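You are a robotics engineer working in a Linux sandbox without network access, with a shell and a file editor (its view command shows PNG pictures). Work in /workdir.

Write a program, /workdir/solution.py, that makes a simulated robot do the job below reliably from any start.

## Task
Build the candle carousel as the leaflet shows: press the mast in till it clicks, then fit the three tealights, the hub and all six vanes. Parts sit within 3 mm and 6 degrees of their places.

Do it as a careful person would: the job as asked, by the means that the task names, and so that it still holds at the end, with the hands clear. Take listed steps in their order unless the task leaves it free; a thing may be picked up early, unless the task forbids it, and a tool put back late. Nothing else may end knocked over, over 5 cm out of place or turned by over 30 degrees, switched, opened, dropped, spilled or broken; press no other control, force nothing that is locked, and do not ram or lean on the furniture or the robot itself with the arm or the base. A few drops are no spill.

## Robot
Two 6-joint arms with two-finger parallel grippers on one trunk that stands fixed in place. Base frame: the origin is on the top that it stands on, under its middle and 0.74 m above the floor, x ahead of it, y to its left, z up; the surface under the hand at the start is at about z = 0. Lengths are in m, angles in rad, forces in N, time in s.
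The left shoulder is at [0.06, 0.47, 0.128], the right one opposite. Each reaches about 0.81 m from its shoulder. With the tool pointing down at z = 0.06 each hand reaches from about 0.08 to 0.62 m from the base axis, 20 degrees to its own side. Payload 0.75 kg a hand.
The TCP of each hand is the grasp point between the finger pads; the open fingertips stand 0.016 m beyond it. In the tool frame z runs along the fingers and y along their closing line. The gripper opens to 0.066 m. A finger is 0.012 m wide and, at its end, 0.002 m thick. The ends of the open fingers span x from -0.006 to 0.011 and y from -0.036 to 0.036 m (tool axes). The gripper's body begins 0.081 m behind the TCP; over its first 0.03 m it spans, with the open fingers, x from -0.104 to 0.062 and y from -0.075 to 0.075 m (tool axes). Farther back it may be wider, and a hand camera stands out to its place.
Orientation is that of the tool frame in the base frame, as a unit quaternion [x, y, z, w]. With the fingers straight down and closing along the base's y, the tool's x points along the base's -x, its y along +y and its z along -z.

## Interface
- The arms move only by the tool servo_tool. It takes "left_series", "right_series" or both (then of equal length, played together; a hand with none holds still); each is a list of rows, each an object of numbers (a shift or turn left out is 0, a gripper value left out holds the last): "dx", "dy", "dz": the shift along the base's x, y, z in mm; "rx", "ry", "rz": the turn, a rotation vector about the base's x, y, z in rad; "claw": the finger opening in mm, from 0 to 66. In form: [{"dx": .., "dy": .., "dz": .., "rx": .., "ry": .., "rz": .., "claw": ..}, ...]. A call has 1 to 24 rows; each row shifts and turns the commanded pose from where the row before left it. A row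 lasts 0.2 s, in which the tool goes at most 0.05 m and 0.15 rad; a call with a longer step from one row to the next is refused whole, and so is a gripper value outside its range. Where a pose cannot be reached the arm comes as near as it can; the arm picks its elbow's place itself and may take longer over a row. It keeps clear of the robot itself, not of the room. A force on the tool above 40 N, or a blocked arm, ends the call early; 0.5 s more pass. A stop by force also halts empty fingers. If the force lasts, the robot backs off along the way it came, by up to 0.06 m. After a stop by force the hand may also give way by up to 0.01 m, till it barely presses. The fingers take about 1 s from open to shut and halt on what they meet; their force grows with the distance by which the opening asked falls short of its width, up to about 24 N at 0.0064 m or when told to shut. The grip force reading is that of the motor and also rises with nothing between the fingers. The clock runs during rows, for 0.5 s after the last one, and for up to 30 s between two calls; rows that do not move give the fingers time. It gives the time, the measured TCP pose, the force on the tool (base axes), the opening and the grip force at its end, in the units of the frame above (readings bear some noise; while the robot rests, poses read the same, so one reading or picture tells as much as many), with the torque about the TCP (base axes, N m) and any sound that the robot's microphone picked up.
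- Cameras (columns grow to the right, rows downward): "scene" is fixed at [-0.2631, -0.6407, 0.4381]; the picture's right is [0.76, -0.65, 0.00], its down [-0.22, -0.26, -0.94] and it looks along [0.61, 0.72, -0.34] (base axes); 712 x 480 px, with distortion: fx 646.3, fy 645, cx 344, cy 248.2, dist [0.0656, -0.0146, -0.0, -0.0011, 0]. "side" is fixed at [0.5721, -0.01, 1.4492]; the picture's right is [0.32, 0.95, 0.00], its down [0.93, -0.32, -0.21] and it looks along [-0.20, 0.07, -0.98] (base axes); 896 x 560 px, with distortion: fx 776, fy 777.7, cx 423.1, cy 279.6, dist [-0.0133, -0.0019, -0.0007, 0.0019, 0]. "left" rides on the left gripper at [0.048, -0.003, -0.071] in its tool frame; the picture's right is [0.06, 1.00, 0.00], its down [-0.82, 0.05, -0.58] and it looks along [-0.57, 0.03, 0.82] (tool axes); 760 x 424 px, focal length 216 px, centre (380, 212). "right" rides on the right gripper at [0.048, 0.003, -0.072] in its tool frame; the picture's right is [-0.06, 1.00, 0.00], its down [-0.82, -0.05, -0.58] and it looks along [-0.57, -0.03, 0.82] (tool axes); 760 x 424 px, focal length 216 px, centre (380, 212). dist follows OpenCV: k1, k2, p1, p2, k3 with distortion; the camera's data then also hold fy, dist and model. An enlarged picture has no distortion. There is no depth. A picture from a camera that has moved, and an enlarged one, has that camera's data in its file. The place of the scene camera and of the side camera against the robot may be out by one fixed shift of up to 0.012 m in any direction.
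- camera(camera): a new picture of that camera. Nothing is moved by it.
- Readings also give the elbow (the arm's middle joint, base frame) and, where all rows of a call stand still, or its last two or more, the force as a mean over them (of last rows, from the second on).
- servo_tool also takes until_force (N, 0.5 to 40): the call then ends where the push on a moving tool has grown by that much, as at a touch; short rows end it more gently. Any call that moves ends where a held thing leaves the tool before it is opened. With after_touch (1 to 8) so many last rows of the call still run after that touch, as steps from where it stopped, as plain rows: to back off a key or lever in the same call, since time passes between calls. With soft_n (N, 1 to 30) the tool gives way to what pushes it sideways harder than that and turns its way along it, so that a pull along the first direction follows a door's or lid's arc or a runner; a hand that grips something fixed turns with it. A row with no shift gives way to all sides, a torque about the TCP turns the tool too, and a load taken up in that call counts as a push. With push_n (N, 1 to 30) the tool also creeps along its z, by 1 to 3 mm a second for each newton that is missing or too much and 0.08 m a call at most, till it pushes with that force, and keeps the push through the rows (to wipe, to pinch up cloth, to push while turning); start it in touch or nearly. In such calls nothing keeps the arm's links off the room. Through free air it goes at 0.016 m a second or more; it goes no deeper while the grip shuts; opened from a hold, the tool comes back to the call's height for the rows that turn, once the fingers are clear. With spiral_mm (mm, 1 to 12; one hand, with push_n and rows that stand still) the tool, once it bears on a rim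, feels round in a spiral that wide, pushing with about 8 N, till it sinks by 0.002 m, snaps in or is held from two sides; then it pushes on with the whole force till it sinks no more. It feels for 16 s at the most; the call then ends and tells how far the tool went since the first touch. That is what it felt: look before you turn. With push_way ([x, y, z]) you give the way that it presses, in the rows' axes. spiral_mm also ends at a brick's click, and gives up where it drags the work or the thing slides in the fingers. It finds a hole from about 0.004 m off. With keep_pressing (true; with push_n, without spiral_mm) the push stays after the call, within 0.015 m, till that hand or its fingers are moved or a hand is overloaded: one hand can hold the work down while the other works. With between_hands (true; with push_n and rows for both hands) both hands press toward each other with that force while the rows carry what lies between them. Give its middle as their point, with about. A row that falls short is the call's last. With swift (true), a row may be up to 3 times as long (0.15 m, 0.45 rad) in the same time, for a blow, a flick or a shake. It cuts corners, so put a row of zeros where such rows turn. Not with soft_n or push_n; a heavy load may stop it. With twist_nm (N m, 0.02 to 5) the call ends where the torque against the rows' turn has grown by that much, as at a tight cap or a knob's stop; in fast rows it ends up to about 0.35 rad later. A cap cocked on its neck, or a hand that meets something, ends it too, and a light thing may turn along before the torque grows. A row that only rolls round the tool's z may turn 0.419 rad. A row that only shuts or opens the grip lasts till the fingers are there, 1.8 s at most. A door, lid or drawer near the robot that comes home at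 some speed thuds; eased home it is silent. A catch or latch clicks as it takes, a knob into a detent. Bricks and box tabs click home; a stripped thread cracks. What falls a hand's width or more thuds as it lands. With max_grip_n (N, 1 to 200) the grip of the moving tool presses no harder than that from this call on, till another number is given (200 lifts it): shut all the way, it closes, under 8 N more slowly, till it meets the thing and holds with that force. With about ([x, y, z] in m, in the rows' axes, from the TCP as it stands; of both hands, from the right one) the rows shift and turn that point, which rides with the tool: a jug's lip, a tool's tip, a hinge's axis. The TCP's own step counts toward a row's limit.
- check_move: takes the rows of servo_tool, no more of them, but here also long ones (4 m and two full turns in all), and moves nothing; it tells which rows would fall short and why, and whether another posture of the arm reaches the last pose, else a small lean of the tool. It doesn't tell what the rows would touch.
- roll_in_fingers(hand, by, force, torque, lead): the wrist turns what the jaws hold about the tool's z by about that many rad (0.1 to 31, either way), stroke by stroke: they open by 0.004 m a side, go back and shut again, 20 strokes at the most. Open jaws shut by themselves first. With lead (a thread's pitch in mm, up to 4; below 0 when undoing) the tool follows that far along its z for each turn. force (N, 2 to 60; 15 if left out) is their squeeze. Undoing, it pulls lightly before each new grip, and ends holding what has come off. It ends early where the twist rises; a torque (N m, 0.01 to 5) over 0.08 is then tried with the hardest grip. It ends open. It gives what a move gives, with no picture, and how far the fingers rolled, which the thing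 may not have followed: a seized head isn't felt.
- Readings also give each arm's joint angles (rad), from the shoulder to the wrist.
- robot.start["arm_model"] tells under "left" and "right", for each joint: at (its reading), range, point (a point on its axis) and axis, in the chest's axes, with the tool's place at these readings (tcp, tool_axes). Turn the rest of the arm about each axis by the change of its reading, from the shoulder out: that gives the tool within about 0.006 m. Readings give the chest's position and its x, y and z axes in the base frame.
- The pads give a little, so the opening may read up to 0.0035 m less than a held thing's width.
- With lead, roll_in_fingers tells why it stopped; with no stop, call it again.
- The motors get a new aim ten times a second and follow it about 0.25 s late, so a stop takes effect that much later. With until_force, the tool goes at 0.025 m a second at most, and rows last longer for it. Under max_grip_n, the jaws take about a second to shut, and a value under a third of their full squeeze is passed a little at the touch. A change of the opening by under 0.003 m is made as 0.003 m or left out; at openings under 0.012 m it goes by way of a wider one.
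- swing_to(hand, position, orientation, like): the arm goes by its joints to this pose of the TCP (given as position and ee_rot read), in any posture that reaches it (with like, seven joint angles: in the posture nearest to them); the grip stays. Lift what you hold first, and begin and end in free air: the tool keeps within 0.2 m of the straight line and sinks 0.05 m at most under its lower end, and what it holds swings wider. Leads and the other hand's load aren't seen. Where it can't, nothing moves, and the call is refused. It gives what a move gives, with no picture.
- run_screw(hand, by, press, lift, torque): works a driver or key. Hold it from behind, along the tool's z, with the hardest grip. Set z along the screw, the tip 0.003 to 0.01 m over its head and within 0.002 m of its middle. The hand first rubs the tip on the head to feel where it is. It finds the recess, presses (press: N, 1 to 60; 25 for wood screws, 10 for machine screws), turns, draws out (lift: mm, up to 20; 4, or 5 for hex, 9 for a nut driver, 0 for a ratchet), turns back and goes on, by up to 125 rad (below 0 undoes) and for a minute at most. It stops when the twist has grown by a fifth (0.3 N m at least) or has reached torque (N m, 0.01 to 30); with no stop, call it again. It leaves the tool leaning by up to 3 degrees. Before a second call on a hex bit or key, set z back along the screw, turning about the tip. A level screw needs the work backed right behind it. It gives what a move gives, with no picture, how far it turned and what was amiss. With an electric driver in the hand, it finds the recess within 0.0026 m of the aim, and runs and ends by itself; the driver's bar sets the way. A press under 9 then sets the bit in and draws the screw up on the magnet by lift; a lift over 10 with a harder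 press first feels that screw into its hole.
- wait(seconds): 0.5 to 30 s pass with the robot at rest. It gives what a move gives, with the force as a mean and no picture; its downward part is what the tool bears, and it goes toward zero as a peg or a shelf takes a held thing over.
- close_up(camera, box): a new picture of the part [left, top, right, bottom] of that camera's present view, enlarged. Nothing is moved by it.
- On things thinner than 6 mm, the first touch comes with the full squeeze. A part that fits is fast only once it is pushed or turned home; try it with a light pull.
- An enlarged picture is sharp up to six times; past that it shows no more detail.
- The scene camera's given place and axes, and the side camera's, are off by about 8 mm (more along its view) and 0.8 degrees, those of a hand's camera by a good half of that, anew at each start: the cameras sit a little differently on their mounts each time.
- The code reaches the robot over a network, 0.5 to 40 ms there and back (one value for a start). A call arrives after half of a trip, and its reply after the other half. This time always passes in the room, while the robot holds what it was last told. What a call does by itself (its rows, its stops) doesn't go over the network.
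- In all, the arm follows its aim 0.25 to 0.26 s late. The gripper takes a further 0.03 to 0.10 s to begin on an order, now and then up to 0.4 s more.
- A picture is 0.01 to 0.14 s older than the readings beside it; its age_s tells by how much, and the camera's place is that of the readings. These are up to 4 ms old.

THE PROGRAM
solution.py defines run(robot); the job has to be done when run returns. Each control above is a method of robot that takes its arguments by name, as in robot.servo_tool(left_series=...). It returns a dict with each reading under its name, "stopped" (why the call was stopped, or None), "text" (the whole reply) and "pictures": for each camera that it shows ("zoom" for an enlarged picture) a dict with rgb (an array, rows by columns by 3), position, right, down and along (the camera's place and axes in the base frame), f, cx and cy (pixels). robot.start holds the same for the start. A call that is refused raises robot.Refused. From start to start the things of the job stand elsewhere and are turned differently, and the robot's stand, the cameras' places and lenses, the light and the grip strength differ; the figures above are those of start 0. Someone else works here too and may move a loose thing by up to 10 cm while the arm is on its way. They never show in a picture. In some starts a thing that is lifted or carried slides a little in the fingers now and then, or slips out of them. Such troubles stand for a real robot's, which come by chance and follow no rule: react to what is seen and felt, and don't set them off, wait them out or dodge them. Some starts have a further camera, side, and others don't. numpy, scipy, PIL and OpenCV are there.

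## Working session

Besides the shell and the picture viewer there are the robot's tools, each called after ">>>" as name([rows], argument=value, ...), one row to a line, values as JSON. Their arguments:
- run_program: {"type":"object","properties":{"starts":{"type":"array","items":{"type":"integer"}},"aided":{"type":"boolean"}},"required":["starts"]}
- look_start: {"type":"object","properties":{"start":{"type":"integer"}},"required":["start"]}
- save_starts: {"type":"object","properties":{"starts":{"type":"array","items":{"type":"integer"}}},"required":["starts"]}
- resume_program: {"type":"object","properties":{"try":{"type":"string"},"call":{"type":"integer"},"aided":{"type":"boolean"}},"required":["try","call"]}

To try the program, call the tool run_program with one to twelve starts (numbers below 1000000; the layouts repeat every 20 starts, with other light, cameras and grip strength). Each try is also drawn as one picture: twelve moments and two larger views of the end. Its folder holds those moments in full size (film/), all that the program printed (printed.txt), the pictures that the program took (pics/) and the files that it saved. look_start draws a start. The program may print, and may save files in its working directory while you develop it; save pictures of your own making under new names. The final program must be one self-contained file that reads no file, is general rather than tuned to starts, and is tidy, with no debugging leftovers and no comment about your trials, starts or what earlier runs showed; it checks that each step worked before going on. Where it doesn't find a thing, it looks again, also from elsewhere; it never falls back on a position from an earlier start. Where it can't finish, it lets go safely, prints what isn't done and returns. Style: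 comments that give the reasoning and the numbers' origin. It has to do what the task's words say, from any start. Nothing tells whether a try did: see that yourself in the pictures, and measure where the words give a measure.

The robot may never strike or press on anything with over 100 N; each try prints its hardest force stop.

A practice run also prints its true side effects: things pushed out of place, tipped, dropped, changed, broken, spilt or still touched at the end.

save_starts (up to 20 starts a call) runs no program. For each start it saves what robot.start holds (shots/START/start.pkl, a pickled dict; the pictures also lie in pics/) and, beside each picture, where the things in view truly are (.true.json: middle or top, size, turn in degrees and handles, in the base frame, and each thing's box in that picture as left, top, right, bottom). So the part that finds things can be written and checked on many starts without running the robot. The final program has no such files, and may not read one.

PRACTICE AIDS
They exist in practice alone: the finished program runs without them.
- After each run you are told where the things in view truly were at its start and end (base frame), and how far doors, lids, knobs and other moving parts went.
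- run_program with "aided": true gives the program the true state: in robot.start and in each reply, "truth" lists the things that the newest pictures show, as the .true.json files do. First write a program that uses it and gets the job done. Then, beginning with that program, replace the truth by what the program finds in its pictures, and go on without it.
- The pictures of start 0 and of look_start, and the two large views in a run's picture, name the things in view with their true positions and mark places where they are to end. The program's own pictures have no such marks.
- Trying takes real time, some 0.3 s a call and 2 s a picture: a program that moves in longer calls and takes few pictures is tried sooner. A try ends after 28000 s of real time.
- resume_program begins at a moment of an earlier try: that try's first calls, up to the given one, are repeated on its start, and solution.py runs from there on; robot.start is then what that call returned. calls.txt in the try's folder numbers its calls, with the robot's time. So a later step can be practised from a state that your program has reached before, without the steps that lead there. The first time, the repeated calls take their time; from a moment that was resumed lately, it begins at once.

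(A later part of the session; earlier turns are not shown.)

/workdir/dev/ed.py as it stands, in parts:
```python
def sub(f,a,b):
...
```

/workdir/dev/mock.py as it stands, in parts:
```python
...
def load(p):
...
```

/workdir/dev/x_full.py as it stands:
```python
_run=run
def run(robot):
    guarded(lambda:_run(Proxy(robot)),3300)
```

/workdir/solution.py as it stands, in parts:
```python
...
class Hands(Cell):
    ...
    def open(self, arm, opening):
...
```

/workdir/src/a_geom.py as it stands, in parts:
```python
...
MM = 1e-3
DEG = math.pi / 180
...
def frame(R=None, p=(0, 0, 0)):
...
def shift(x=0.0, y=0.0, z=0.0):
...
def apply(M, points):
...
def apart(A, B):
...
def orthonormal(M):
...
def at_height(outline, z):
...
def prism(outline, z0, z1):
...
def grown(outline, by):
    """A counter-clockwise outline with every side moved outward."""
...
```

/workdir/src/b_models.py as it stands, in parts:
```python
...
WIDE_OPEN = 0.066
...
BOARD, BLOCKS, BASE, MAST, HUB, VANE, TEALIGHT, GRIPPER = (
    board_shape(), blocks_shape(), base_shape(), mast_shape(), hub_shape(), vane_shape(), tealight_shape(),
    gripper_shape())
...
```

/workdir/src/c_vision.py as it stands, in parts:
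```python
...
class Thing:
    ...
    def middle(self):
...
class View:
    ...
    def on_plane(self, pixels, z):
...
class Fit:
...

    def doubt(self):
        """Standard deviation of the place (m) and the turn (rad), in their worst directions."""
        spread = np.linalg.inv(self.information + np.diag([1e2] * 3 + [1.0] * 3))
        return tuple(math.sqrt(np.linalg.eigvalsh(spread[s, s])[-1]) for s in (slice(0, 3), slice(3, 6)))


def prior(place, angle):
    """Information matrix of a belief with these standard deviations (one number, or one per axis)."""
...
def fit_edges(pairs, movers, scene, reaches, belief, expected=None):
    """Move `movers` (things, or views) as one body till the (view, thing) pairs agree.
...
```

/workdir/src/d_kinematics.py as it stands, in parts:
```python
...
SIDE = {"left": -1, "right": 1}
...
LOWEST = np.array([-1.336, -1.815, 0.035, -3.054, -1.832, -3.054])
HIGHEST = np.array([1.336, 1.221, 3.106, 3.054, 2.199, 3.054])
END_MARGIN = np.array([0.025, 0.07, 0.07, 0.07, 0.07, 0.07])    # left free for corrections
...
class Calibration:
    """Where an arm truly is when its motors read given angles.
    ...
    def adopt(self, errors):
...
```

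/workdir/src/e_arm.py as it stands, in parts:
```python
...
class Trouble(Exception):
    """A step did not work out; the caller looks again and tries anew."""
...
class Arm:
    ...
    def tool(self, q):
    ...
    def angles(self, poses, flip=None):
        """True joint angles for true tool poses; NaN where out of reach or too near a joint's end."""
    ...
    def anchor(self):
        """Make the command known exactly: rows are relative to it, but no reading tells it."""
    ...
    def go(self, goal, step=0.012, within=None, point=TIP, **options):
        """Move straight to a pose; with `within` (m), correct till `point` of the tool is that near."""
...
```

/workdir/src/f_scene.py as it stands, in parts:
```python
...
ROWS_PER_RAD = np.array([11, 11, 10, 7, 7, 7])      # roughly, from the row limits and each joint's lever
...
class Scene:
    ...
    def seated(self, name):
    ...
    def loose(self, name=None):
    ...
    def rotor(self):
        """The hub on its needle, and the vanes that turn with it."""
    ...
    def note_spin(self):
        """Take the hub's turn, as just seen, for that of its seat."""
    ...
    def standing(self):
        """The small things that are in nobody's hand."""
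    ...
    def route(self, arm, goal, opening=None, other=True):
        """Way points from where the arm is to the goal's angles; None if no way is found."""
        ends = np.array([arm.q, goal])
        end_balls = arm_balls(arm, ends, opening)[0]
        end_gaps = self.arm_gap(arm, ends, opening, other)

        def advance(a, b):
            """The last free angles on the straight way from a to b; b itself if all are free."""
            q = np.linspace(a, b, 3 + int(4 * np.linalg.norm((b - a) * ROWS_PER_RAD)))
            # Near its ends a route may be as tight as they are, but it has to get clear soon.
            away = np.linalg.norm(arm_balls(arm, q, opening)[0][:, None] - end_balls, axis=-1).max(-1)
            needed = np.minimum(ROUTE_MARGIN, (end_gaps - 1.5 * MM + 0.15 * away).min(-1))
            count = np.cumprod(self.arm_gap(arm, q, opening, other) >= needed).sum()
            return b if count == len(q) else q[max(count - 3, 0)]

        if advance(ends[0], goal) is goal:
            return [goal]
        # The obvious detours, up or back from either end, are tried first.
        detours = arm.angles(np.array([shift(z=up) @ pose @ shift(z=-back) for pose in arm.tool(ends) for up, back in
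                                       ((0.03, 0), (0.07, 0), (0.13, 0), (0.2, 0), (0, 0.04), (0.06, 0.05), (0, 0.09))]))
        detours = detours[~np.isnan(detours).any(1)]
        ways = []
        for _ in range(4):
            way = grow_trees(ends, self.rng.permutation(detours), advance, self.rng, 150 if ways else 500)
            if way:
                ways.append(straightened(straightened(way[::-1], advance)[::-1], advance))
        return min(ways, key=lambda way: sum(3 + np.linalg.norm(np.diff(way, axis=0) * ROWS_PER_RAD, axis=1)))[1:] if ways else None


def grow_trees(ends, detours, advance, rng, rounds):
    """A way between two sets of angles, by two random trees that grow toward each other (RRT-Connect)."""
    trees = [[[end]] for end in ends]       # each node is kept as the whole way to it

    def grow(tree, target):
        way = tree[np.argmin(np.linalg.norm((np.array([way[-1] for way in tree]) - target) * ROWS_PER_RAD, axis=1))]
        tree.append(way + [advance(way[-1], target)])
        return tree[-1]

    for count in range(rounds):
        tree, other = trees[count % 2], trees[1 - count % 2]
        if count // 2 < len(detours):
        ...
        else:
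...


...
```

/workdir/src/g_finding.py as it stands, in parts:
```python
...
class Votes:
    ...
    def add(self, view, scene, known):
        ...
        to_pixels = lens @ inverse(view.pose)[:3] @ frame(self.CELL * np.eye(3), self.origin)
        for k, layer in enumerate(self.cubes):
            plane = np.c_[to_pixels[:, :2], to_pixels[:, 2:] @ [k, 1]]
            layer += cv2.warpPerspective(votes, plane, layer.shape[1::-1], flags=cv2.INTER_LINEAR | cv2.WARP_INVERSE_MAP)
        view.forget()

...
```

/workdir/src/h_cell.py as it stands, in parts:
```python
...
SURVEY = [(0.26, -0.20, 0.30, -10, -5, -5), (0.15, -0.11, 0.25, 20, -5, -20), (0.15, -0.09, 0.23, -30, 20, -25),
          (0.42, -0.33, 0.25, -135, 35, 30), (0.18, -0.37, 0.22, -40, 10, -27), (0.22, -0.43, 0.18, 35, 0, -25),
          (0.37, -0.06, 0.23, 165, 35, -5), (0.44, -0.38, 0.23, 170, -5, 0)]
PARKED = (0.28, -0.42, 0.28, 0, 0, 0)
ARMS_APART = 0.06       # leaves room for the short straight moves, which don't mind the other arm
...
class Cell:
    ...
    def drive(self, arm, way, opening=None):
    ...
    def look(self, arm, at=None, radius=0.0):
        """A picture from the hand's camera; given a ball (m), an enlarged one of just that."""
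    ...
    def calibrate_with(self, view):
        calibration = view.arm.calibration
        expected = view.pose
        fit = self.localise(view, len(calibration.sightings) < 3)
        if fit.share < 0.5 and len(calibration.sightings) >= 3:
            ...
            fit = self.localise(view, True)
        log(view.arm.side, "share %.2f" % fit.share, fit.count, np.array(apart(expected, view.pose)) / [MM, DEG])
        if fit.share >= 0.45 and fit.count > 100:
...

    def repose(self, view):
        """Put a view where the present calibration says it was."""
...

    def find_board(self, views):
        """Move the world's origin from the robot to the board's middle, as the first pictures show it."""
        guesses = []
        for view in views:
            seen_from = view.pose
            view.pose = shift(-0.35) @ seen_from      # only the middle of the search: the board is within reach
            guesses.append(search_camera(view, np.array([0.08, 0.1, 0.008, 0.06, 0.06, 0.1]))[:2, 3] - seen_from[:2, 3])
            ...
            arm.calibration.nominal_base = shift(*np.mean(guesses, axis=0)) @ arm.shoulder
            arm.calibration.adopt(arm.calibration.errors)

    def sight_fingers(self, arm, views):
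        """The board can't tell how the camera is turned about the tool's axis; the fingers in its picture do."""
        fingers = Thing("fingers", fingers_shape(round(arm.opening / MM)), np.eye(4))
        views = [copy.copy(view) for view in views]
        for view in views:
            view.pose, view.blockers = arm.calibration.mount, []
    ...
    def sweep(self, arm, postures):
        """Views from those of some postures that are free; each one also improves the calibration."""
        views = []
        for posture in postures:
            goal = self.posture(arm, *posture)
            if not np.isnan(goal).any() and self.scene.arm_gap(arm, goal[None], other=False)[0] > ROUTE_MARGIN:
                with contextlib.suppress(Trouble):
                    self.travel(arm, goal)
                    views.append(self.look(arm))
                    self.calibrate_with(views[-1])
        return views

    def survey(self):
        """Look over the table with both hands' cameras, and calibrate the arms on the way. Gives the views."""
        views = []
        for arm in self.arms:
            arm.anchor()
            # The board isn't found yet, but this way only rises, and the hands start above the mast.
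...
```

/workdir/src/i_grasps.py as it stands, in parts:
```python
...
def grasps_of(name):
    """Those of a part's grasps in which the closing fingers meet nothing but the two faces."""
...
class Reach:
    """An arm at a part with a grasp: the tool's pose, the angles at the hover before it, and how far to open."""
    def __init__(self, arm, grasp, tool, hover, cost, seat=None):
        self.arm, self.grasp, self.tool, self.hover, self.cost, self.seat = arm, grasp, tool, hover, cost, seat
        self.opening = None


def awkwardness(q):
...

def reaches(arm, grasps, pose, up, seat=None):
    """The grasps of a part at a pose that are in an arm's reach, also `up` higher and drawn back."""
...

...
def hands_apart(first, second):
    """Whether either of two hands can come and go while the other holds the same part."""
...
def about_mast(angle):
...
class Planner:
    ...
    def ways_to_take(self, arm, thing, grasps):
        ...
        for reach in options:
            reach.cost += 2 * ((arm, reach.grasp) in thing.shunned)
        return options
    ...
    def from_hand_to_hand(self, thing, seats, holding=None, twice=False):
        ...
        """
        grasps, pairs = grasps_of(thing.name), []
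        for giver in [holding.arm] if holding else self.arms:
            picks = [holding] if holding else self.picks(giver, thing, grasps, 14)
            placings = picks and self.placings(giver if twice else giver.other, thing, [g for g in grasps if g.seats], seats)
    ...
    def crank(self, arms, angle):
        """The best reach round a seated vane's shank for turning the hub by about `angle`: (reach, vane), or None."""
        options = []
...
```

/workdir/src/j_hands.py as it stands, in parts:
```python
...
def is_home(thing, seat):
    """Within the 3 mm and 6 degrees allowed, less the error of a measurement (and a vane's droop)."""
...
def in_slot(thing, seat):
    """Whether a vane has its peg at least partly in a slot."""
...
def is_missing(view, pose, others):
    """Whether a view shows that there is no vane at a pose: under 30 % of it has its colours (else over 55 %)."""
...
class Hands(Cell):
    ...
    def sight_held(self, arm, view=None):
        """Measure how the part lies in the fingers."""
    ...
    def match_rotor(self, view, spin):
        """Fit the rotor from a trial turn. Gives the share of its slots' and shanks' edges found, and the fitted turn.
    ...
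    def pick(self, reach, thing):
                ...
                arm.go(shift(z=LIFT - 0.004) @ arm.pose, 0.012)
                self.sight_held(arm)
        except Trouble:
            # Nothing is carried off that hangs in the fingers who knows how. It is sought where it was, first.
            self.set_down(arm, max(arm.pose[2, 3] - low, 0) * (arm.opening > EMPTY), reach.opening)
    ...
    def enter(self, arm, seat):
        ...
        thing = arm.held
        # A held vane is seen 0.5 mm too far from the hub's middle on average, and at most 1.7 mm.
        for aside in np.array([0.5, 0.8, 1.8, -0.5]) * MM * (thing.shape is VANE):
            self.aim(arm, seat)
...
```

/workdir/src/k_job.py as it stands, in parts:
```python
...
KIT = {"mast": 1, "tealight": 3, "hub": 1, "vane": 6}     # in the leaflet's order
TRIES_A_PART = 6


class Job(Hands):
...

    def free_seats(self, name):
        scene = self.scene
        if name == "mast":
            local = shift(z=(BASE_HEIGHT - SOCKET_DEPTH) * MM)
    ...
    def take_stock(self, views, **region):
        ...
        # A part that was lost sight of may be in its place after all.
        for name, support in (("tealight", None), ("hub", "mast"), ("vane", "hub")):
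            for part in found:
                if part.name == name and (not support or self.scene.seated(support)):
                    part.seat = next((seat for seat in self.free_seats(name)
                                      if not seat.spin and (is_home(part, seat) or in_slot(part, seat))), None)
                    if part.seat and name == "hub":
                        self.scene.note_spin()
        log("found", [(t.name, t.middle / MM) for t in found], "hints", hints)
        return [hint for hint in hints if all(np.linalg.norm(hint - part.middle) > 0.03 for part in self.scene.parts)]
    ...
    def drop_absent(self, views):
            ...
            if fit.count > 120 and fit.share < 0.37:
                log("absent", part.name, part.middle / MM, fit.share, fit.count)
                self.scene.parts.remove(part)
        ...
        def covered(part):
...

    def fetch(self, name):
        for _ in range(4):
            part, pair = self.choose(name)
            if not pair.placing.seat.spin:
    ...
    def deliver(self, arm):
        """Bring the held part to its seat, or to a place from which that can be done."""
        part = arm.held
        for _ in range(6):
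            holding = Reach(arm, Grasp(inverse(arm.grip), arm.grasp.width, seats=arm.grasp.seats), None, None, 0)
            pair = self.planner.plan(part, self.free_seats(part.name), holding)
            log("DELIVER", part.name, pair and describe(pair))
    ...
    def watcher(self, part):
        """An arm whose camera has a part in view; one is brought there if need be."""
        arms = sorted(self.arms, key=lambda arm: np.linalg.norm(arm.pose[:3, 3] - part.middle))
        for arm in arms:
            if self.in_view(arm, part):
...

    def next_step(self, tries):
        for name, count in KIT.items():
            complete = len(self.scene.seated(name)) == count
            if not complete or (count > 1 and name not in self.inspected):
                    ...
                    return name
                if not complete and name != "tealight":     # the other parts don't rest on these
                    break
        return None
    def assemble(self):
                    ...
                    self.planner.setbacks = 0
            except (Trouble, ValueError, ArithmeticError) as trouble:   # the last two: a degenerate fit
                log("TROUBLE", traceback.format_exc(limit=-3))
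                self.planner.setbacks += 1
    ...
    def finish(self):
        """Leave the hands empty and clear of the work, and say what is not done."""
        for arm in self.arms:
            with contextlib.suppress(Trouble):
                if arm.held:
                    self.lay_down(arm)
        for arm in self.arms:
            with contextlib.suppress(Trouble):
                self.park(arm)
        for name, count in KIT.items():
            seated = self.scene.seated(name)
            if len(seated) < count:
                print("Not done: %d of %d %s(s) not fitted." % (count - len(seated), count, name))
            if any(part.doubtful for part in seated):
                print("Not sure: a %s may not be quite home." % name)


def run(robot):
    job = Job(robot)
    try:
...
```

```bash
cd /workdir; sed -n '1,/^class Solid/p' src/a_geom.py; cat src/d_kinematics.py; cat > dev/lint.py <<'E'
import ast,collections,re
s=open('/workdir/solution.py').read();T=ast.parse(s)
loads=collections.Counter()
for n in ast.walk(T):
    if isinstance(n,ast.Name) and isinstance(n.ctx,ast.Load):loads[n.id]+=1
    if isinstance(n,ast.Attribute) and isinstance(n.ctx,ast.Load):loads[n.attr]+=1
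for n in ast.walk(T):
    if isinstance(n,(ast.FunctionDef,ast.ClassDef)) and not loads[n.name] and not n.name.startswith('__'):print('unused def',n.name,n.lineno)
    if isinstance(n,(ast.Name,)) and isinstance(n.ctx,ast.Store) and not loads[n.id] and n.id!='_':print('unused name',n.id,n.lineno)
    if isinstance(n,ast.Attribute) and isinstance(n.ctx,ast.Store) and not loads[n.attr]:print('unused attr',n.attr,n.lineno)
    if isinstance(n,(ast.Import,ast.ImportFrom)):
        for a in n.names:
            if not loads[(a.asname or a.name)]:print('unused import',a.name)
    if isinstance(n,ast.FunctionDef):
        L={x.id for x in ast.walk(n) if isinstance(x,ast.Name) and isinstance(x.ctx,ast.Load)}
        for x in ast.walk(n):
            if isinstance(x,ast.Name) and isinstance(x.ctx,ast.Store) and x.id not in L and x.id!='_':print('unused local',x.id,n.name,x.lineno)
        for a in n.args.args:
            if a.arg not in L and a.arg!='self':print('unused arg',a.arg,n.name)
print('long',[(i+1,len(l)) for i,l in enumerate(s.split('\n')) if len(l)>120])
E
python3 dev/build.py; python3 dev/lint.py
```

```text
import collections
import contextlib
import copy
import functools
import itertools
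import math

import cv2
import numpy as np
from scipy.spatial import ConvexHull, cKDTree
from scipy.spatial.transform import Rotation

cv2.setNumThreads(1)
MM = 1e-3
DEG = math.pi / 180
X, Y, Z = np.eye(3)


# --------------------------------------------------------------------------
# Rigid motions (4x4 matrices; a_b maps coordinates of frame b into frame a)
# --------------------------------------------------------------------------

def rot(vector):
    return cv2.Rodrigues(np.asarray(vector, float))[0]


def rot_vector(R):
    axis = np.array([R[2, 1] - R[1, 2], R[0, 2] - R[2, 0], R[1, 0] - R[0, 1]]) / 2
    sine, cosine = np.linalg.norm(axis), (np.trace(R) - 1) / 2
    if cosine < -0.999:
        return cv2.Rodrigues(np.ascontiguousarray(R))[0].ravel()
    return axis * (math.atan2(sine, cosine) / sine) if sine > 1e-9 else axis


def frame(R=None, p=(0, 0, 0)):
    M = np.eye(4)
    if R is not None:
        M[:3, :3] = R
    M[:3, 3] = p
    return M


def shift(x=0.0, y=0.0, z=0.0):
    return frame(None, (x, y, z))


def turn(axis, angle):
    return frame(rot(np.asarray(axis) * angle))


def inverse(M):
    return frame(M[:3, :3].T, -M[:3, :3].T @ M[:3, 3])


def apply(M, points):
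    return np.asarray(points) @ M[:3, :3].T + M[:3, 3]


def unit(v):
    return v / np.maximum(np.linalg.norm(v, axis=-1, keepdims=True), 1e-12)


def difference(A, B):
    """Shift and rotation vector, both in world axes, that take pose A to pose B."""
    return np.r_[B[:3, 3] - A[:3, 3], rot_vector(B[:3, :3] @ A[:3, :3].T)]


def moved(M, step):
    """The inverse of difference(): M shifted, and turned about its own origin."""
    return frame(rot(step[3:]) @ M[:3, :3], M[:3, 3] + step[:3])


def apart(A, B):
    d = difference(A, B)
    return np.linalg.norm(d[:3]), np.linalg.norm(d[3:])


def swing(a, b):
    """The smallest rotation that takes direction a to direction b."""
    axis = np.cross(a, b)
    if np.linalg.norm(axis) < 1e-9 and np.dot(a, b) < 0:
        return rot(math.pi * unit(np.cross(a, [0.36, 0.48, 0.8])))
    return rot(unit(axis) * math.atan2(np.linalg.norm(axis), np.dot(a, b)))


def tilt(M):
    return math.acos(np.clip(M[2, 2], -1, 1))


def yaw(M):
    return math.atan2(M[1, 0], M[0, 0])


def wrapped(angle):
    return (angle + math.pi) % (2 * math.pi) - math.pi


def level(M):
    return frame(swing(M[:3, 2], Z) @ M[:3, :3], M[:3, 3])


def orthonormal(M):
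    u, _, vt = np.linalg.svd(M[:3, :3])
    return frame(u @ vt, M[:3, 3])


def heading(degrees):
    return rot(degrees * DEG * Z) @ X


def stack_dot(a, b):
    return np.einsum("...i,...i->...", a, b)


# --------------------------------------------------------------------------
# Shapes: unions of convex solids. One model serves to fit pictures, to work
# out what hides what, and to check clearances.
# --------------------------------------------------------------------------

class Solid:
# --------------------------------------------------------------------------
# The arms' geometry (reduced from robot.start["arm_model"]) and its errors
# --------------------------------------------------------------------------

SIDE = {"left": -1, "right": 1}
UPPER_ARM = np.array([0.06, 0, 0.3])
FOREARM, WRIST_TO_TCP = 0.3, 0.1997
# Waist, shoulder, elbow, forearm roll, wrist pitch, wrist roll. The waist could go on, but
# beyond 1.336 rad check_move says that the arm would meet the robot's body.
LOWEST = np.array([-1.336, -1.815, 0.035, -3.054, -1.832, -3.054])
HIGHEST = np.array([1.336, 1.221, 3.106, 3.054, 2.199, 3.054])
END_MARGIN = np.array([0.025, 0.07, 0.07, 0.07, 0.07, 0.07])    # left free for corrections
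DOWN = np.diag([-1.0, 1.0, -1.0])
HAND_CORNERS = np.vstack([GRIPPER.corners, fingers_shape(66).corners])
HAND_CORNERS = HAND_CORNERS[ConvexHull(HAND_CORNERS).vertices]


def about(axis, angles):
    """Stacked rotations about the y (1) or z (2) axis."""
    R = np.zeros(np.shape(angles) + (3, 3))
    i, j = (axis + 1) % 3, (axis + 2) % 3
    R[..., axis, axis] = 1
    R[..., i, i] = R[..., j, j] = np.cos(angles)
    R[..., j, i] = np.sin(angles)
    R[..., i, j] = -R[..., j, i]
    return R


def links(base, q):
    """Poses of the upper arm, forearm, wrist link and tool, for one set of angles or a stack of them."""
    q = np.asarray(q, float)
    poses = np.zeros(q.shape[:-1] + (4, 4, 4))
    poses[..., 3, 3] = 1
    upper = about(2, q[..., 0]) @ about(1, q[..., 1])
    fore = upper @ about(1, q[..., 2]) @ about(2, q[..., 3])
    wrist = fore @ about(1, q[..., 4])
    for k, R in enumerate((upper, fore, wrist, wrist @ about(2, q[..., 5]))):
        poses[..., k, :3, :3] = R
    poses[..., 1, :3, 3] = upper @ UPPER_ARM
    poses[..., 2, :3, 3] = poses[..., 1, :3, 3] + FOREARM * fore[..., 2]
    poses[..., 3, :3, 3] = poses[..., 2, :3, 3] + WRIST_TO_TCP * wrist[..., 2]
    return base @ poses


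def solve(base, poses, flip=1):
    """Joint angles (elbow up) for tool poses; NaN out of reach. `flip` is the sign of the wrist pitch."""
    poses = inverse(base) @ poses
    wrist = poses[..., :3, 3] - WRIST_TO_TCP * poses[..., :3, 2]
    upper, crank = np.linalg.norm(UPPER_ARM), math.atan2(UPPER_ARM[0], UPPER_ARM[2])
    cosine = (stack_dot(wrist, wrist) - upper ** 2 - FOREARM ** 2) / (2 * upper * FOREARM)
    bend = np.arccos(np.where(np.abs(cosine) < 1, cosine, np.nan))
    waist = np.arctan2(wrist[..., 1], wrist[..., 0])
    lean = (np.arctan2(np.hypot(wrist[..., 0], wrist[..., 1]), wrist[..., 2])
            - np.arctan2(FOREARM * np.sin(bend), upper + FOREARM * cosine))
    W = np.swapaxes(about(2, waist) @ about(1, lean + bend), -1, -2) @ poses[..., :3, :3]
    return np.stack([waist, lean - crank, bend + crank, np.arctan2(flip * W[..., 1, 2], flip * W[..., 0, 2]),
                     flip * np.arccos(np.clip(W[..., 2, 2], -1, 1)),
                     np.arctan2(flip * W[..., 2, 1], -flip * W[..., 2, 0])], axis=-1)


def self_gap(q):
    """How far the hand is from where check_move says that it would meet its own arm's foot or upper arm.

    The two sizes were fitted to check_move's answers; they cover 99 % of its refusals.
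    """
    upper, _, _, tool = np.moveaxis(links(np.eye(4), q), -3, 0)
    points = HAND_CORNERS @ np.swapaxes(tool[..., :3, :3], -1, -2) + tool[..., None, :3, 3]
    foot = np.maximum(np.hypot(points[..., 0], points[..., 1]) - 0.124, points[..., 2] + 0.03)
    along = upper[..., None, :3, 2]
    beside = points - np.clip(stack_dot(points, along), 0, UPPER_ARM[2])[..., None] * along
    return np.minimum(foot, np.linalg.norm(beside, axis=-1) - 0.06).min(-1)


class Calibration:
    """Where an arm truly is when its motors read given angles.

    The readings are off by degrees, but steadily so: a displaced shoulder, an
    offset in each joint and a displaced camera explain them to about half a
    millimetre. These 18 numbers are fitted to camera poses measured against
    the board, and to the fingers as their own camera sees them.
    """

    # Joint offsets; the shoulder's place and turn (wide where they also take up the first guess
    # at the board's place); the camera's place and turn on the hand.
    SPREAD = np.r_[0.01, 0.02, 0.02, 0.05, 0.05, 0.05, 0.02, 0.02, 0.008, 0.01, 0.01, 0.05, [0.003] * 3, [0.02] * 3]

    def __init__(self, base, mount):
        self.nominal_base, self.nominal_mount = base, mount
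        self.sightings = []     # (angles as read, camera pose, information)
        self.finger_sighting = None
        self.spread = np.diag(self.SPREAD ** 2)
        self.adopt(np.zeros(18))

    def adopt(self, errors):
        self.errors, self.offsets = errors, errors[:6]
        self.base, self.mount = moved(self.nominal_base, errors[6:12]), moved(self.nominal_mount, errors[12:])

    def tool(self, read_angles):
        return links(self.base, read_angles + self.offsets)[..., 3, :, :]

    def misfits(self, errors):
        self.adopt(errors)
        cameras = self.tool(np.array([s[0] for s in self.sightings]).reshape(-1, 6)) @ self.mount
        rows = [difference(s[1], camera) for s, camera in zip(self.sightings, cameras)]
        if self.finger_sighting:
            rows.append(difference(self.finger_sighting[0], self.mount))
        return np.array(rows)

    def refit(self):
        """Least squares in which a sighting counts the less, the worse it agrees with the others."""
        floor = np.diag([0.35 * MM] * 3 + [0.06 * DEG] * 3) ** 2
        spreads = [np.linalg.inv(s[2] + np.eye(6)) + floor for s in self.sightings]
        if self.finger_sighting:
            spreads.append(np.linalg.inv(self.finger_sighting[1] + np.eye(6)) + floor / 4)
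        information, errors = np.linalg.inv(spreads), self.errors
        for _ in range(2):
            misfit = self.misfits(errors)
            slope = np.stack([(self.misfits(errors + 1e-5 * e) - misfit) / 1e-5 for e in np.eye(18)], axis=-1)
            weights, weighted = np.ones(len(misfit)), information @ slope
            for _ in range(15):
                normal = np.einsum("n,nij,nik->jk", weights, slope, weighted) + np.diag(self.SPREAD ** -2)
                pull = np.einsum("n,nij,ni->j", weights, weighted, misfit) + errors / self.SPREAD ** 2
                step = -np.linalg.solve(normal, pull)
                left = misfit + slope @ step
                self.disagreement = np.einsum("ni,nij,nj->n", left, information, left) / 6
                weights = 1 / (1 + self.disagreement / 3)
            errors = errors + step
        self.spread = np.linalg.inv(normal)
        self.adopt(errors)
built 2978 lines
unused def run 2972
unused def on_plane 550
unused local expected calibrate_with 1721
unused local part resume 2894
long [(169, 121), (919, 121), (1223, 121), (1230, 132), (1247, 121), (1248, 127), (1249, 127), (1367, 121), (1799, 123), (1979, 128), (2042, 125), (2076, 132), (2112, 125), (2115, 134), (2326, 125), (2342, 123), (2345, 125), (2681, 122), (2752, 126)]
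```

```bash
cd /workdir; awk 'length>120 && !/^ *(log|keep)\(/ {print FILENAME":"FNR": "$0}' src/*.py; grep -n "\.spread\|disagreement\|\.doubt()\|on_plane\|\.unsure\|seen_closely" src/*.py dev/xlib.py | cut -c1-140; cat dev/ed.py
```

```text
src/a_geom.py:169:     return np.vstack([prism(outline, z0, z1 - math.copysign(chamfer, z1 - z0)), at_height(grown(outline, -chamfer), z1)])
src/e_arm.py:79:         self.shoulder = frame(np.array(start["chest axes"]).T, start["chest position"]) @ shift(0.06, -0.47 * SIDE[side])
src/f_scene.py:156:                                        ((0.03, 0), (0.07, 0), (0.13, 0), (0.2, 0), (0, 0.04), (0.06, 0.05), (0, 0.09))]))
src/f_scene.py:163:         return min(ways, key=lambda way: sum(3 + np.linalg.norm(np.diff(way, axis=0) * ROWS_PER_RAD, axis=1)))[1:] if ways else None
src/f_scene.py:180:             around = tree[rng.integers(len(tree))][-1] if count % 4 < 2 else ends[0] + rng.random() * (ends[1] - ends[0])
src/f_scene.py:181:             target = around + rng.uniform(0.3, 1.6) * rng.normal([0, -0.15, -0.05, 0, 0, 0], [0.25, 0.25, 0.25, 0.2, 0.3, 0.2])
src/f_scene.py:182:             target = np.clip(target, np.maximum(LOWEST + 2 * END_MARGIN, [-9, -9, 0.5, -9, 0.3, -9]), HIGHEST - 2 * END_MARGIN)
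src/g_finding.py:79:             layer += cv2.warpPerspective(votes, plane, layer.shape[1::-1], flags=cv2.INTER_LINEAR | cv2.WARP_INVERSE_MAP)
src/i_grasps.py:10: MEETING_TURNS = Rotation.from_euler("ZXY", list(itertools.product((-40, -20, 0, 20, 40), (-25, 0, 25), range(0, 360, 30))),
src/i_grasps.py:190:             others = [Thing(t.name, t.shape, about_mast(reach.seat.spin) @ t.pose) if t in scene.rotor() else t for t in others]
src/i_grasps.py:253:         others = cKDTree(np.vstack([apply(t.pose, t.shape.corners)[:, :2] for t in self.scene.standing() if t is not thing]))
src/i_grasps.py:287:         places = np.array(list(itertools.product((-0.17, -0.11, -0.03), middle + np.arange(-2, 3) * 0.11, (0.08, 0.13, 0.2, 0.27))))
src/i_grasps.py:323:             placings = picks and self.placings(giver if twice else giver.other, thing, [g for g in grasps if g.seats], seats)
src/i_grasps.py:326:                 placings = [Reach(giver.other, g, None, None, last.cost + g.cost + 2 * ((giver.other, g) in thing.shunned), last.seat)
src/j_hands.py:164:         fit = fit_edges([(view, t) for t in trial], trial, things, (5, 3, 1.5), prior(1 * MM, np.array([1.5, 1.5, 6]) * DEG))
src/j_hands.py:180:                 share, spin = max((share, spin), self.match_rotor(view, trial * DEG), key=lambda m: m[0] - 0.2 * abs(m[1]))
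src/j_hands.py:183:         possible = [trial for trial in spins if not any(is_missing(view, about_mast(trial) @ v.pose, others) for v in vanes)]
src/k_job.py:68:         arms = sorted((arm for arm in self.arms if not arm.held), key=lambda arm: np.linalg.norm(arm.pose[:3, 3] - place))
src/k_job.py:140:         parts = sorted(self.scene.loose(name), key=lambda p: covered(p) + 0.1 * len(p.shunned) + np.linalg.norm(p.middle[:2]))
src/c_vision.py:60:        self.seen_closely = False
src/c_vision.py:114:    def on_plane(self, pixels, z):
src/d_kinematics.py:91:        self.spread = np.diag(self.SPREAD ** 2)
src/d_kinematics.py:125:                self.disagreement = np.einsum("ni,nij,nj->n", left, information, left) / 6
src/d_kinematics.py:126:                weights = 1 / (1 + self.disagreement / 3)
src/d_kinematics.py:128:        self.spread = np.linalg.inv(normal)
src/e_arm.py:49:        self.spread = np.array([np.diag([0.004 ** 2, 0.001 ** 2])] * 6)
src/e_arm.py:60:        self.spread[:, 0, 0] += 0.0003 ** 2 + (0.003 * min(distance, 1.0)) ** 2
src/e_arm.py:65:                gain = self.spread[j] @ h / (h @ self.spread[j] @ h + 0.002 ** 2)
src/e_arm.py:67:                self.spread[j] -= np.outer(gain, h @ self.spread[j])
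src/e_arm.py:84:        self.unsure = False             # whether that pose is in doubt
src/h_cell.py:196:        log("fingers", fit.share, difference(arm.calibration.mount, views[0].pose) * 1e3, np.array(fit.doubt()) * 1e3)
src/j_hands.py:135:                arm.unsure |= np.linalg.norm(slide) > 2.5 * MM
src/j_hands.py:145:        thing, arm.unsure = arm.held, False
src/j_hands.py:260:        arm.held, arm.grip, arm.grasp, arm.gripped, arm.unsure = thing, grip, reach.grasp, arm.opening, False
src/j_hands.py:269:        if share < thing.shape.least_share + 0.13 * (not thing.seen_closely) or len(thing.shunned) >= 3:
src/j_hands.py:308:        if arm.unsure and support is not scene.board:
src/j_hands.py:339:            arm.unsure = True
src/k_job.py:53:            part.seen_closely = bool(region)
def sub(f,a,b):
    f='/workdir/src/'+f if '/' not in f else f
    s=open(f).read();assert s.count(a)==1,(f,a,s.count(a));open(f,'w').write(s.replace(a,b))
```

```bash
cd /workdir; for f in runs/03[124]_*/log.txt; do grep -a -m2 -E "(left|right) share" $f | awk '{printf "%s ", $5}'; done; echo; python3 - <<'E'
exec(open('/workdir/dev/ed.py').read())
sub('a_geom.py','import collections\n','''"""Builds the candle carousel: the mast, three tealights, the hub and six vanes.

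The arms are soft and their readings are off by degrees, while the pegs have
under a millimetre of play. So everything rests on the hands' own cameras:

1. Both hands look over the table. Fitting the work board to those pictures
   calibrates the arms, and the loose parts are found in the same pictures.
2. For each part a planner chooses the grasp, with a hand-over or a stop on
   the board where one grasp can't both pick it up and seat it. The hub is
   turned to bring free slots within reach.
3. A model of the part is fitted to a close-up before it is grasped, once it
   is held, over its seat and after it is let go. Whatever fails is looked at
   again and planned anew; a part that has gone missing is searched for.

The sections run from the general to the particular; run() is at the end.
"""

import collections
''')
sub('a_geom.py','''    return np.vstack([prism(outline, z0, z1 - math.copysign(chamfer, z1 - z0)), at_height(grown(outline, -chamfer), z1)])
''','''    shoulder = z1 - math.copysign(chamfer, z1 - z0)
    return np.vstack([prism(outline, z0, shoulder), at_height(grown(outline, -chamfer), z1)])
''')
sub('c_vision.py','''    def on_plane(self, pixels, z):
        rays = self.rays(pixels)
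        return self.pose[:3, 3] + rays * ((z - self.pose[2, 3]) / np.minimum(rays[..., 2], -1e-3))[..., None]

''','')
sub('c_vision.py','''
    def doubt(self):
        """Standard deviation of the place (m) and the turn (rad), in their worst directions."""
        spread = np.linalg.inv(self.information + np.diag([1e2] * 3 + [1.0] * 3))
        return tuple(math.sqrt(np.linalg.eigvalsh(spread[s, s])[-1]) for s in (slice(0, 3), slice(3, 6)))
''','')
sub('h_cell.py',', np.array(fit.doubt()) * 1e3)',')')
sub('d_kinematics.py','''        self.spread = np.diag(self.SPREAD ** 2)
''','')
sub('d_kinematics.py','''        self.spread = np.linalg.inv(normal)
''','')
sub('d_kinematics.py','''                self.disagreement = np.einsum("ni,nij,nj->n", left, information, left) / 6
                weights = 1 / (1 + self.disagreement / 3)
''','''                disagreement = np.einsum("ni,nij,nj->n", left, information, left) / 6
                weights = 1 / (1 + disagreement / 3)
''')
sub('d_kinematics.py','''    """How far the hand is from where check_move says that it would meet its own arm's foot or upper arm.

    The two sizes were fitted to check_move's answers; they cover 99 % of its refusals.
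    """''','''    """How far the hand is from its own arm's foot and upper arm; their radii are where check_move objects."""''')
sub('e_arm.py','''        self.shoulder = frame(np.array(start["chest axes"]).T, start["chest position"]) @ shift(0.06, -0.47 * SIDE[side])
        self.shoulder = orthonormal(self.shoulder)
''','''        chest = frame(np.array(start["chest axes"]).T, start["chest position"])
        self.shoulder = orthonormal(chest @ shift(0.06, -0.47 * SIDE[side]))
''')
sub('f_scene.py','''        detours = arm.angles(np.array([shift(z=up) @ pose @ shift(z=-back) for pose in arm.tool(ends) for up, back in
                                       ((0.03, 0), (0.07, 0), (0.13, 0), (0.2, 0), (0, 0.04), (0.06, 0.05), (0, 0.09))]))
''','''        steps = (0.03, 0), (0.07, 0), (0.13, 0), (0.2, 0), (0, 0.04), (0.06, 0.05), (0, 0.09)
        detours = arm.angles(np.array([shift(z=up) @ pose @ shift(z=-back)
                                       for pose in arm.tool(ends) for up, back in steps]))
''')
sub('f_scene.py','''        return min(ways, key=lambda way: sum(3 + np.linalg.norm(np.diff(way, axis=0) * ROWS_PER_RAD, axis=1)))[1:] if ways else None

''','''        return min(ways, key=duration)[1:] if ways else None


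def duration(way):
    """Roughly how many rows a way takes; each stop costs three."""
    return sum(3 + np.linalg.norm(np.diff(way, axis=0) * ROWS_PER_RAD, axis=1))

''')
sub('f_scene.py','''            around = tree[rng.integers(len(tree))][-1] if count % 4 < 2 else ends[0] + rng.random() * (ends[1] - ends[0])
            target = around + rng.uniform(0.3, 1.6) * rng.normal([0, -0.15, -0.05, 0, 0, 0], [0.25, 0.25, 0.25, 0.2, 0.3, 0.2])
            target = np.clip(target, np.maximum(LOWEST + 2 * END_MARGIN, [-9, -9, 0.5, -9, 0.3, -9]), HIGHEST - 2 * END_MARGIN)
''','''            between = ends[0] + rng.random() * (ends[1] - ends[0])
            around = tree[rng.integers(len(tree))][-1] if count % 4 < 2 else between
            # The steps lean toward raising the arm, as the free room is above.
            step = rng.normal([0, -0.15, -0.05, 0, 0, 0], [0.25, 0.25, 0.25, 0.2, 0.3, 0.2])
            target = np.clip(around + rng.uniform(0.3, 1.6) * step, lowest, HIGHEST - 2 * END_MARGIN)
''')
sub('f_scene.py','''    trees = [[[end]] for end in ends]       # each node is kept as the whole way to it
''','''    trees = [[[end]] for end in ends]       # each node is kept as the whole way to it
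    lowest = LOWEST + 2 * END_MARGIN
    lowest[[2, 4]] = 0.5, 0.3               # the elbow and the wrist stay bent
''')
sub('g_finding.py','''        for k, layer in enumerate(self.cubes):
            plane = np.c_[to_pixels[:, :2], to_pixels[:, 2:] @ [k, 1]]
            layer += cv2.warpPerspective(votes, plane, layer.shape[1::-1], flags=cv2.INTER_LINEAR | cv2.WARP_INVERSE_MAP)
''','''        flags = cv2.INTER_LINEAR | cv2.WARP_INVERSE_MAP
        for k, layer in enumerate(self.cubes):
            plane = np.c_[to_pixels[:, :2], to_pixels[:, 2:] @ [k, 1]]
            layer += cv2.warpPerspective(votes, plane, layer.shape[1::-1], flags=flags)
''')
sub('i_grasps.py','''MEETING_TURNS = Rotation.from_euler("ZXY", list(itertools.product((-40, -20, 0, 20, 40), (-25, 0, 25), range(0, 360, 30))),
                                    degrees=True).as_matrix()
''','''# The turns in which two hands may meet, from facing each other squarely.
MEETING_TURNS = Rotation.from_euler(
    "ZXY", list(itertools.product((-40, -20, 0, 20, 40), (-25, 0, 25), range(0, 360, 30))), degrees=True).as_matrix()
''')
sub('i_grasps.py','''            others = [Thing(t.name, t.shape, about_mast(reach.seat.spin) @ t.pose) if t in scene.rotor() else t for t in others]
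''','''            spin = about_mast(reach.seat.spin)
            others = [Thing(t.name, t.shape, spin @ t.pose) if t in scene.rotor() else t for t in others]
''')
sub('i_grasps.py','''        others = cKDTree(np.vstack([apply(t.pose, t.shape.corners)[:, :2] for t in self.scene.standing() if t is not thing]))
        spots = []
''','''        corners = [apply(t.pose, t.shape.corners)[:, :2] for t in self.scene.standing() if t is not thing]
        others, spots = cKDTree(np.vstack(corners)), []
''')
sub('i_grasps.py','''        places = np.array(list(itertools.product((-0.17, -0.11, -0.03), middle + np.arange(-2, 3) * 0.11, (0.08, 0.13, 0.2, 0.27))))
''','''        places = np.array(list(itertools.product((-0.17, -0.11, -0.03), middle + np.arange(-2, 3) * 0.11,
                                                 (0.08, 0.13, 0.2, 0.27))))
''')
sub('i_grasps.py','''        grasps, pairs = grasps_of(thing.name), []
        for giver in''','''        grasps, pairs = grasps_of(thing.name), []
        seating, on_petal = [g for g in grasps if g.seats], [g for g in grasps if g.width < 3 * MM]
        for giver in''')
sub('i_grasps.py','''thing, [g for g in grasps if g.seats], seats)
''','''thing, seating, seats)
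''')
sub('i_grasps.py','''                placings = [Reach(giver.other, g, None, None, last.cost + g.cost + 2 * ((giver.other, g) in thing.shunned), last.seat)
                            for g in grasps if g.width < 3 * MM and hands_apart(g, last.grasp)]
''','''                placings = [Reach(giver.other, g, None, None, last.cost + g.cost + thing.grudge(giver.other, g), last.seat)
                            for g in on_petal if hands_apart(g, last.grasp)]
'''.replace("last.cost + g.cost + thing.grudge(giver.other, g), last.seat)\n                            for","last.cost + g.cost + penalty(thing, giver.other, g),\n                                  last.seat) for"))
s=open('/workdir/src/i_grasps.py').read()
s=s.replace("reach.cost += 2 * ((arm, reach.grasp) in thing.shunned)","reach.cost += penalty(thing, arm, reach.grasp)")
s=s.replace('''def reaches(arm, grasps''','''def penalty(thing, arm, grasp):
    """The added cost of a grasp that has failed before."""
    return 2 * ((arm, grasp) in thing.shunned)


def reaches(arm, grasps''')
s=s.replace('''by about `angle`: (reach, vane), or None."""''','''by about `angle`, or None."""''')
s=s.replace('''        self.opening = None
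''','''        self.opening = None
        self.vane = None        # the one that it turns the hub by
''')
open('/workdir/src/i_grasps.py','w').write(s)
sub('j_hands.py','''        fit = fit_edges([(view, t) for t in trial], trial, things, (5, 3, 1.5), prior(1 * MM, np.array([1.5, 1.5, 6]) * DEG))
''','''        belief = prior(1 * MM, np.array([1.5, 1.5, 6]) * DEG)
        fit = fit_edges([(view, t) for t in trial], trial, things, (5, 3, 1.5), belief)
''')
sub('j_hands.py','''                share, spin = max((share, spin), self.match_rotor(view, trial * DEG), key=lambda m: m[0] - 0.2 * abs(m[1]))
''','''                match = self.match_rotor(view, trial * DEG)
                share, spin = max((share, spin), match, key=lambda m: m[0] - 0.2 * abs(m[1]))
''')
sub('j_hands.py','''        possible = [trial for trial in spins if not any(is_missing(view, about_mast(trial) @ v.pose, others) for v in vanes)]
''','''        possible = [trial for trial in spins
                    if not any(is_missing(view, about_mast(trial) @ vane.pose, others) for vane in vanes)]
''')
sub('j_hands.py','''        # A held vane is seen 0.5 mm too far from the hub's middle on average, and at most 1.7 mm.
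''','''        # The camera looks along a held vane, and sees its peg up to 2 mm farther from the hub's middle than it is.
''')
sub('k_job.py','''        arms = sorted((arm for arm in self.arms if not arm.held), key=lambda arm: np.linalg.norm(arm.pose[:3, 3] - place))
''','''        arms = [arm for arm in self.nearest_first(place) if not arm.held]
''')
sub('k_job.py','''        arms = sorted(self.arms, key=lambda arm: np.linalg.norm(arm.pose[:3, 3] - part.middle))
''','''        arms = self.nearest_first(part.middle)
''')
sub('k_job.py','''    def free_seats(self, name):
        scene = self.scene
''','''    def nearest_first(self, place):
        return sorted(self.arms, key=lambda arm: np.linalg.norm(arm.pose[:3, 3] - place))

    def free_seats(self, name):
        """Where a part of a kind can go now; the round mast and hub can do so in many turns."""
        scene = self.scene
        if name in RESTS_ON and not scene.seated(RESTS_ON[name]):
            return []
''')
sub('k_job.py','''TRIES_A_PART = 6
''','''RESTS_ON = {"hub": "mast", "vane": "hub"}
TRIES_A_PART = 6
''')
sub('k_job.py','''        for name, support in (("tealight", None), ("hub", "mast"), ("vane", "hub")):
            for part in found:
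                if part.name == name and (not support or self.scene.seated(support)):
                    part.seat = next((seat for seat in self.free_seats(name)
                                      if not seat.spin and (is_home(part, seat) or in_slot(part, seat))), None)
                    if part.seat and name == "hub":
                        self.scene.note_spin()
''','''        for part in [part for name in ("tealight", "hub", "vane") for part in found if part.name == name]:
            part.seat = next((seat for seat in self.free_seats(part.name)
                              if not seat.spin and (is_home(part, seat) or in_slot(part, seat))), None)
            if part.seat and part.shape is HUB:
                self.scene.note_spin()
''')
sub('k_job.py','''        parts = sorted(self.scene.loose(name), key=lambda p: covered(p) + 0.1 * len(p.shunned) + np.linalg.norm(p.middle[:2]))
''','''        parts = sorted(self.scene.loose(name),
                       key=lambda part: covered(part) + 0.1 * len(part.shunned) + np.linalg.norm(part.middle[:2]))
''')
sub('k_job.py','''        part = arm.held
        try:
            self.sight_held(arm)
''','''        try:
            self.sight_held(arm)
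''')
sub('k_job.py','''                if not complete and name != "tealight":     # the other parts don't rest on these
''','''                if not complete and name in RESTS_ON.values():
''')
sub('k_job.py','''    def next_step(self, tries):
''','''    def next_step(self, tries):
        """The first kind of part that still needs work and hasn't been given up; None at the end."""
''')
sub('k_job.py','''            except (Trouble, ValueError, ArithmeticError) as trouble:   # the last two: a degenerate fit
''','''            except Exception as trouble:    # besides Trouble, a fit to a useless picture may fail in its arithmetic
''')
sub('k_job.py','''    def fetch(self, name):
''','''    def fetch(self, name):
        """Pick up the next part of a kind; the hub is turned first, while both hands are free. Gives the arm."""
''')
sub('h_cell.py','''        calibration = view.arm.calibration
        expected = view.pose
''','''        """Add a view to its arm's calibration, if the board is well seen in it."""
        calibration = view.arm.calibration
''')
sub('h_cell.py',', fit.count, np.array(apart(expected, view.pose)) / [MM, DEG])',', fit.count)')
sub('h_cell.py','''    def find_board(self, views):
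        """Move the world's origin from the robot to the board's middle, as the first pictures show it."""
        guesses = []
        for view in views:
            seen_from = view.pose
''','''    def find_board(self, posture):
        """Move the world's origin from the robot to the board's middle, as seen from a posture. Gives the views."""
        views, guesses = [], []
        for arm in self.arms:
            arm.calibration = Calibration(arm.shoulder, arm.calibration.nominal_mount)
            # No route can be planned yet, but the hands start above the mast and this way only rises.
            self.drive(arm, [self.posture(arm, *posture)], WIDE_OPEN)
            views.append(self.look(arm))
        for view in views:
            seen_from = view.pose
''')
sub('h_cell.py','''            arm.calibration.adopt(arm.calibration.errors)

''','''            arm.calibration.adopt(arm.calibration.errors)
        for view in views:
            self.repose(view)
            self.calibrate_with(view)
        return views

''')
sub('h_cell.py','''        views = []
        for arm in self.arms:
            arm.anchor()
            # The board isn't found yet, but this way only rises, and the hands start above the mast.
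            self.drive(arm, [self.posture(arm, *SURVEY[0])], WIDE_OPEN)
            views.append(self.look(arm))
        self.find_board(views)
        for view in views:
            self.repose(view)
            self.calibrate_with(view)
        for arm in self.arms:
            views += self.sweep(arm, SURVEY[1:])
            self.sight_fingers(arm, [view for view in views if view.arm is arm][:4])
        return views
''','''        for arm in self.arms:
            arm.anchor()
        for posture in LOOKOUTS:
            views = self.find_board(posture)
            if any(arm.calibration.sightings for arm in self.arms):
                break
        else:
            raise Trouble("the work board isn't to be seen")
        for arm in self.arms:
            views += self.sweep(arm, SURVEY[1:])
            if len(arm.calibration.sightings) < 4:      # too few for 18 numbers and a check on them
                views += self.sweep(arm, SURVEY)
            if len(arm.calibration.sightings) < 4:
                raise Trouble("the %s arm can't be calibrated" % arm.side)
            self.sight_fingers(arm, [view for view in views if view.arm is arm][:4])
        return views
''')
sub('h_cell.py','''PARKED = (''','''LOOKOUTS = [SURVEY[0], (0.30, -0.24, 0.30, 20, 5, -15), (0.24, -0.24, 0.30, -35, 10, -10)]  # for finding the board
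PARKED = (''')
E
python3 dev/build.py; python3 dev/lint.py; grep -n -A3 "penalty(thing, giver" src/i_grasps.py; cat > /tmp/q.py <<'E'
exec(open('/workdir/dev/sv.py').read())
class R:pass
for k in (0,5,11):
    r=R();r.start=pickle.load(open(f'/workdir/shots/{k}/start.pkl','rb'));c=Cell(r)
    for p in LOOKOUTS:print([np.round(c.posture(a,*p),2) for a in c.arms])
E
python3 /tmp/q.py; for f in runs/03[124]_*/log.txt; do grep -a -m16 -E "(left|right) share" $f | awk '$5>=0.45 && $6>100 {n[$3]++} END{printf "%d/%d ", n["left"], n["right"]}'; done
```

```text
0.85 0.89 0.83 0.83 0.88 0.87 0.89 0.84 0.87 0.83 0.87 0.90 0.94 0.89 0.92 0.84 0.84 0.84 0.90 0.89 0.86 0.79 0.86 0.89 0.87 0.78 0.90 0.84 0.85 0.83 0.86 0.87 0.83 0.72 0.94 0.84 0.87 0.90 0.90 0.85 0.87 0.83 0.91 0.88 0.86 0.87 0.93 0.84 0.85 0.78 0.89 0.85 0.76 0.86 0.91 0.84 0.86 0.87 0.84 0.84 0.80 0.86 0.92 0.90 
built 3025 lines
unused def run 3019
long []
336:                placings = [Reach(giver.other, g, None, None, last.cost + g.cost + penalty(thing, giver.other, g),
337-                                  last.seat) for g in on_petal if hands_apart(g, last.grasp)]
338-            pairs += [Pair(pick, placing) for pick in picks for placing in placings]
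339-        pairs = (p for p in sorted(pairs, key=lambda p: p.cost) if hands_apart(p.pick.grasp, p.placing.grasp))
[array([-0.96, -0.13,  1.48,  0.04,  1.67, -1.13]), array([ 0.96, -0.13,  1.49, -0.04,  1.67,  1.13])]
[array([-0.6 , -0.07,  1.44, -0.28,  1.79, -0.31]), array([ 0.6 , -0.07,  1.44,  0.28,  1.79,  0.31])]
[array([-0.77, -0.3 ,  1.67, -0.2 ,  1.64, -1.41]), array([ 0.77, -0.3 ,  1.67,  0.2 ,  1.64,  1.41])]
[array([-0.96, -0.13,  1.49,  0.04,  1.67, -1.13]), array([ 0.96, -0.13,  1.49, -0.04,  1.67,  1.13])]
[array([-0.6 , -0.07,  1.44, -0.28,  1.79, -0.31]), array([ 0.6 , -0.07,  1.44,  0.28,  1.78,  0.31])]
[array([-0.77, -0.3 ,  1.67, -0.2 ,  1.64, -1.41]), array([ 0.77, -0.3 ,  1.67,  0.2 ,  1.63,  1.41])]
[array([-0.96, -0.13,  1.48,  0.04,  1.67, -1.13]), array([ 0.96, -0.13,  1.48, -0.04,  1.67,  1.13])]
[array([-0.6 , -0.07,  1.44, -0.28,  1.79, -0.31]), array([ 0.6 , -0.07,  1.44,  0.28,  1.79,  0.31])]
[array([-0.77, -0.3 ,  1.67, -0.2 ,  1.64, -1.41]), array([ 0.77, -0.3 ,  1.67,  0.2 ,  1.64,  1.41])]
8/8 8/8 8/8 8/8 8/8 8/8 8/8 8/8 8/8 8/8 8/8 8/8 8/8 8/8 8/7 8/8 8/8 8/8 8/8 8/8 8/8 8/8 8/8 8/8 8/8 8/8 8/8 8/8 8/8 8/8 7/8 8/8 
```

```bash
cd /workdir; grep -n "class Timeout" -A12 dev/xlib.py; cat dev/tr.sh; python3 dev/build.py dev/x_full.py
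```

```text
3:class Timeout(BaseException): pass
4-def watchdog(sec):
5-    def h(*a): raise Timeout()
6-    try:
7-        signal.signal(signal.SIGALRM,h);signal.alarm(int(sec))
8-    except Exception as e: print('no alarm',e)
9-    def kill():
10-        time.sleep(sec+60);sys.stdout.flush();os._exit(3)
11-    threading.Thread(target=kill,daemon=True).start()
12-
13-np.set_printoptions(precision=2,suppress=True,linewidth=170)
14-def dump_view(v):
15-    return dict(rgb=cv2.imencode('.png',v.rgb,[cv2.IMWRITE_PNG_COMPRESSION,1])[1],f=v.f,cx=v.middle[0]+.5,cy=v.middle[1]+.5,pose=v.pose,cast=v.cast,side=v.arm.side,read=v.read_angles,
#!/bin/bash
# troubles per run
for d in "$@"; do echo "== $d $(cat $d/printed.txt | head -3 | tr '\n' ' ') $(tail -1 $d/log.txt | cut -c1-24)"; grep -aE "(Trouble|Lost|Error|Timeout): |TEXT|absent|cut short" $d/log.txt | grep -av "heard: snap" | cut -c1-170 | uniq -c | head -14; done
built 3136 lines
```

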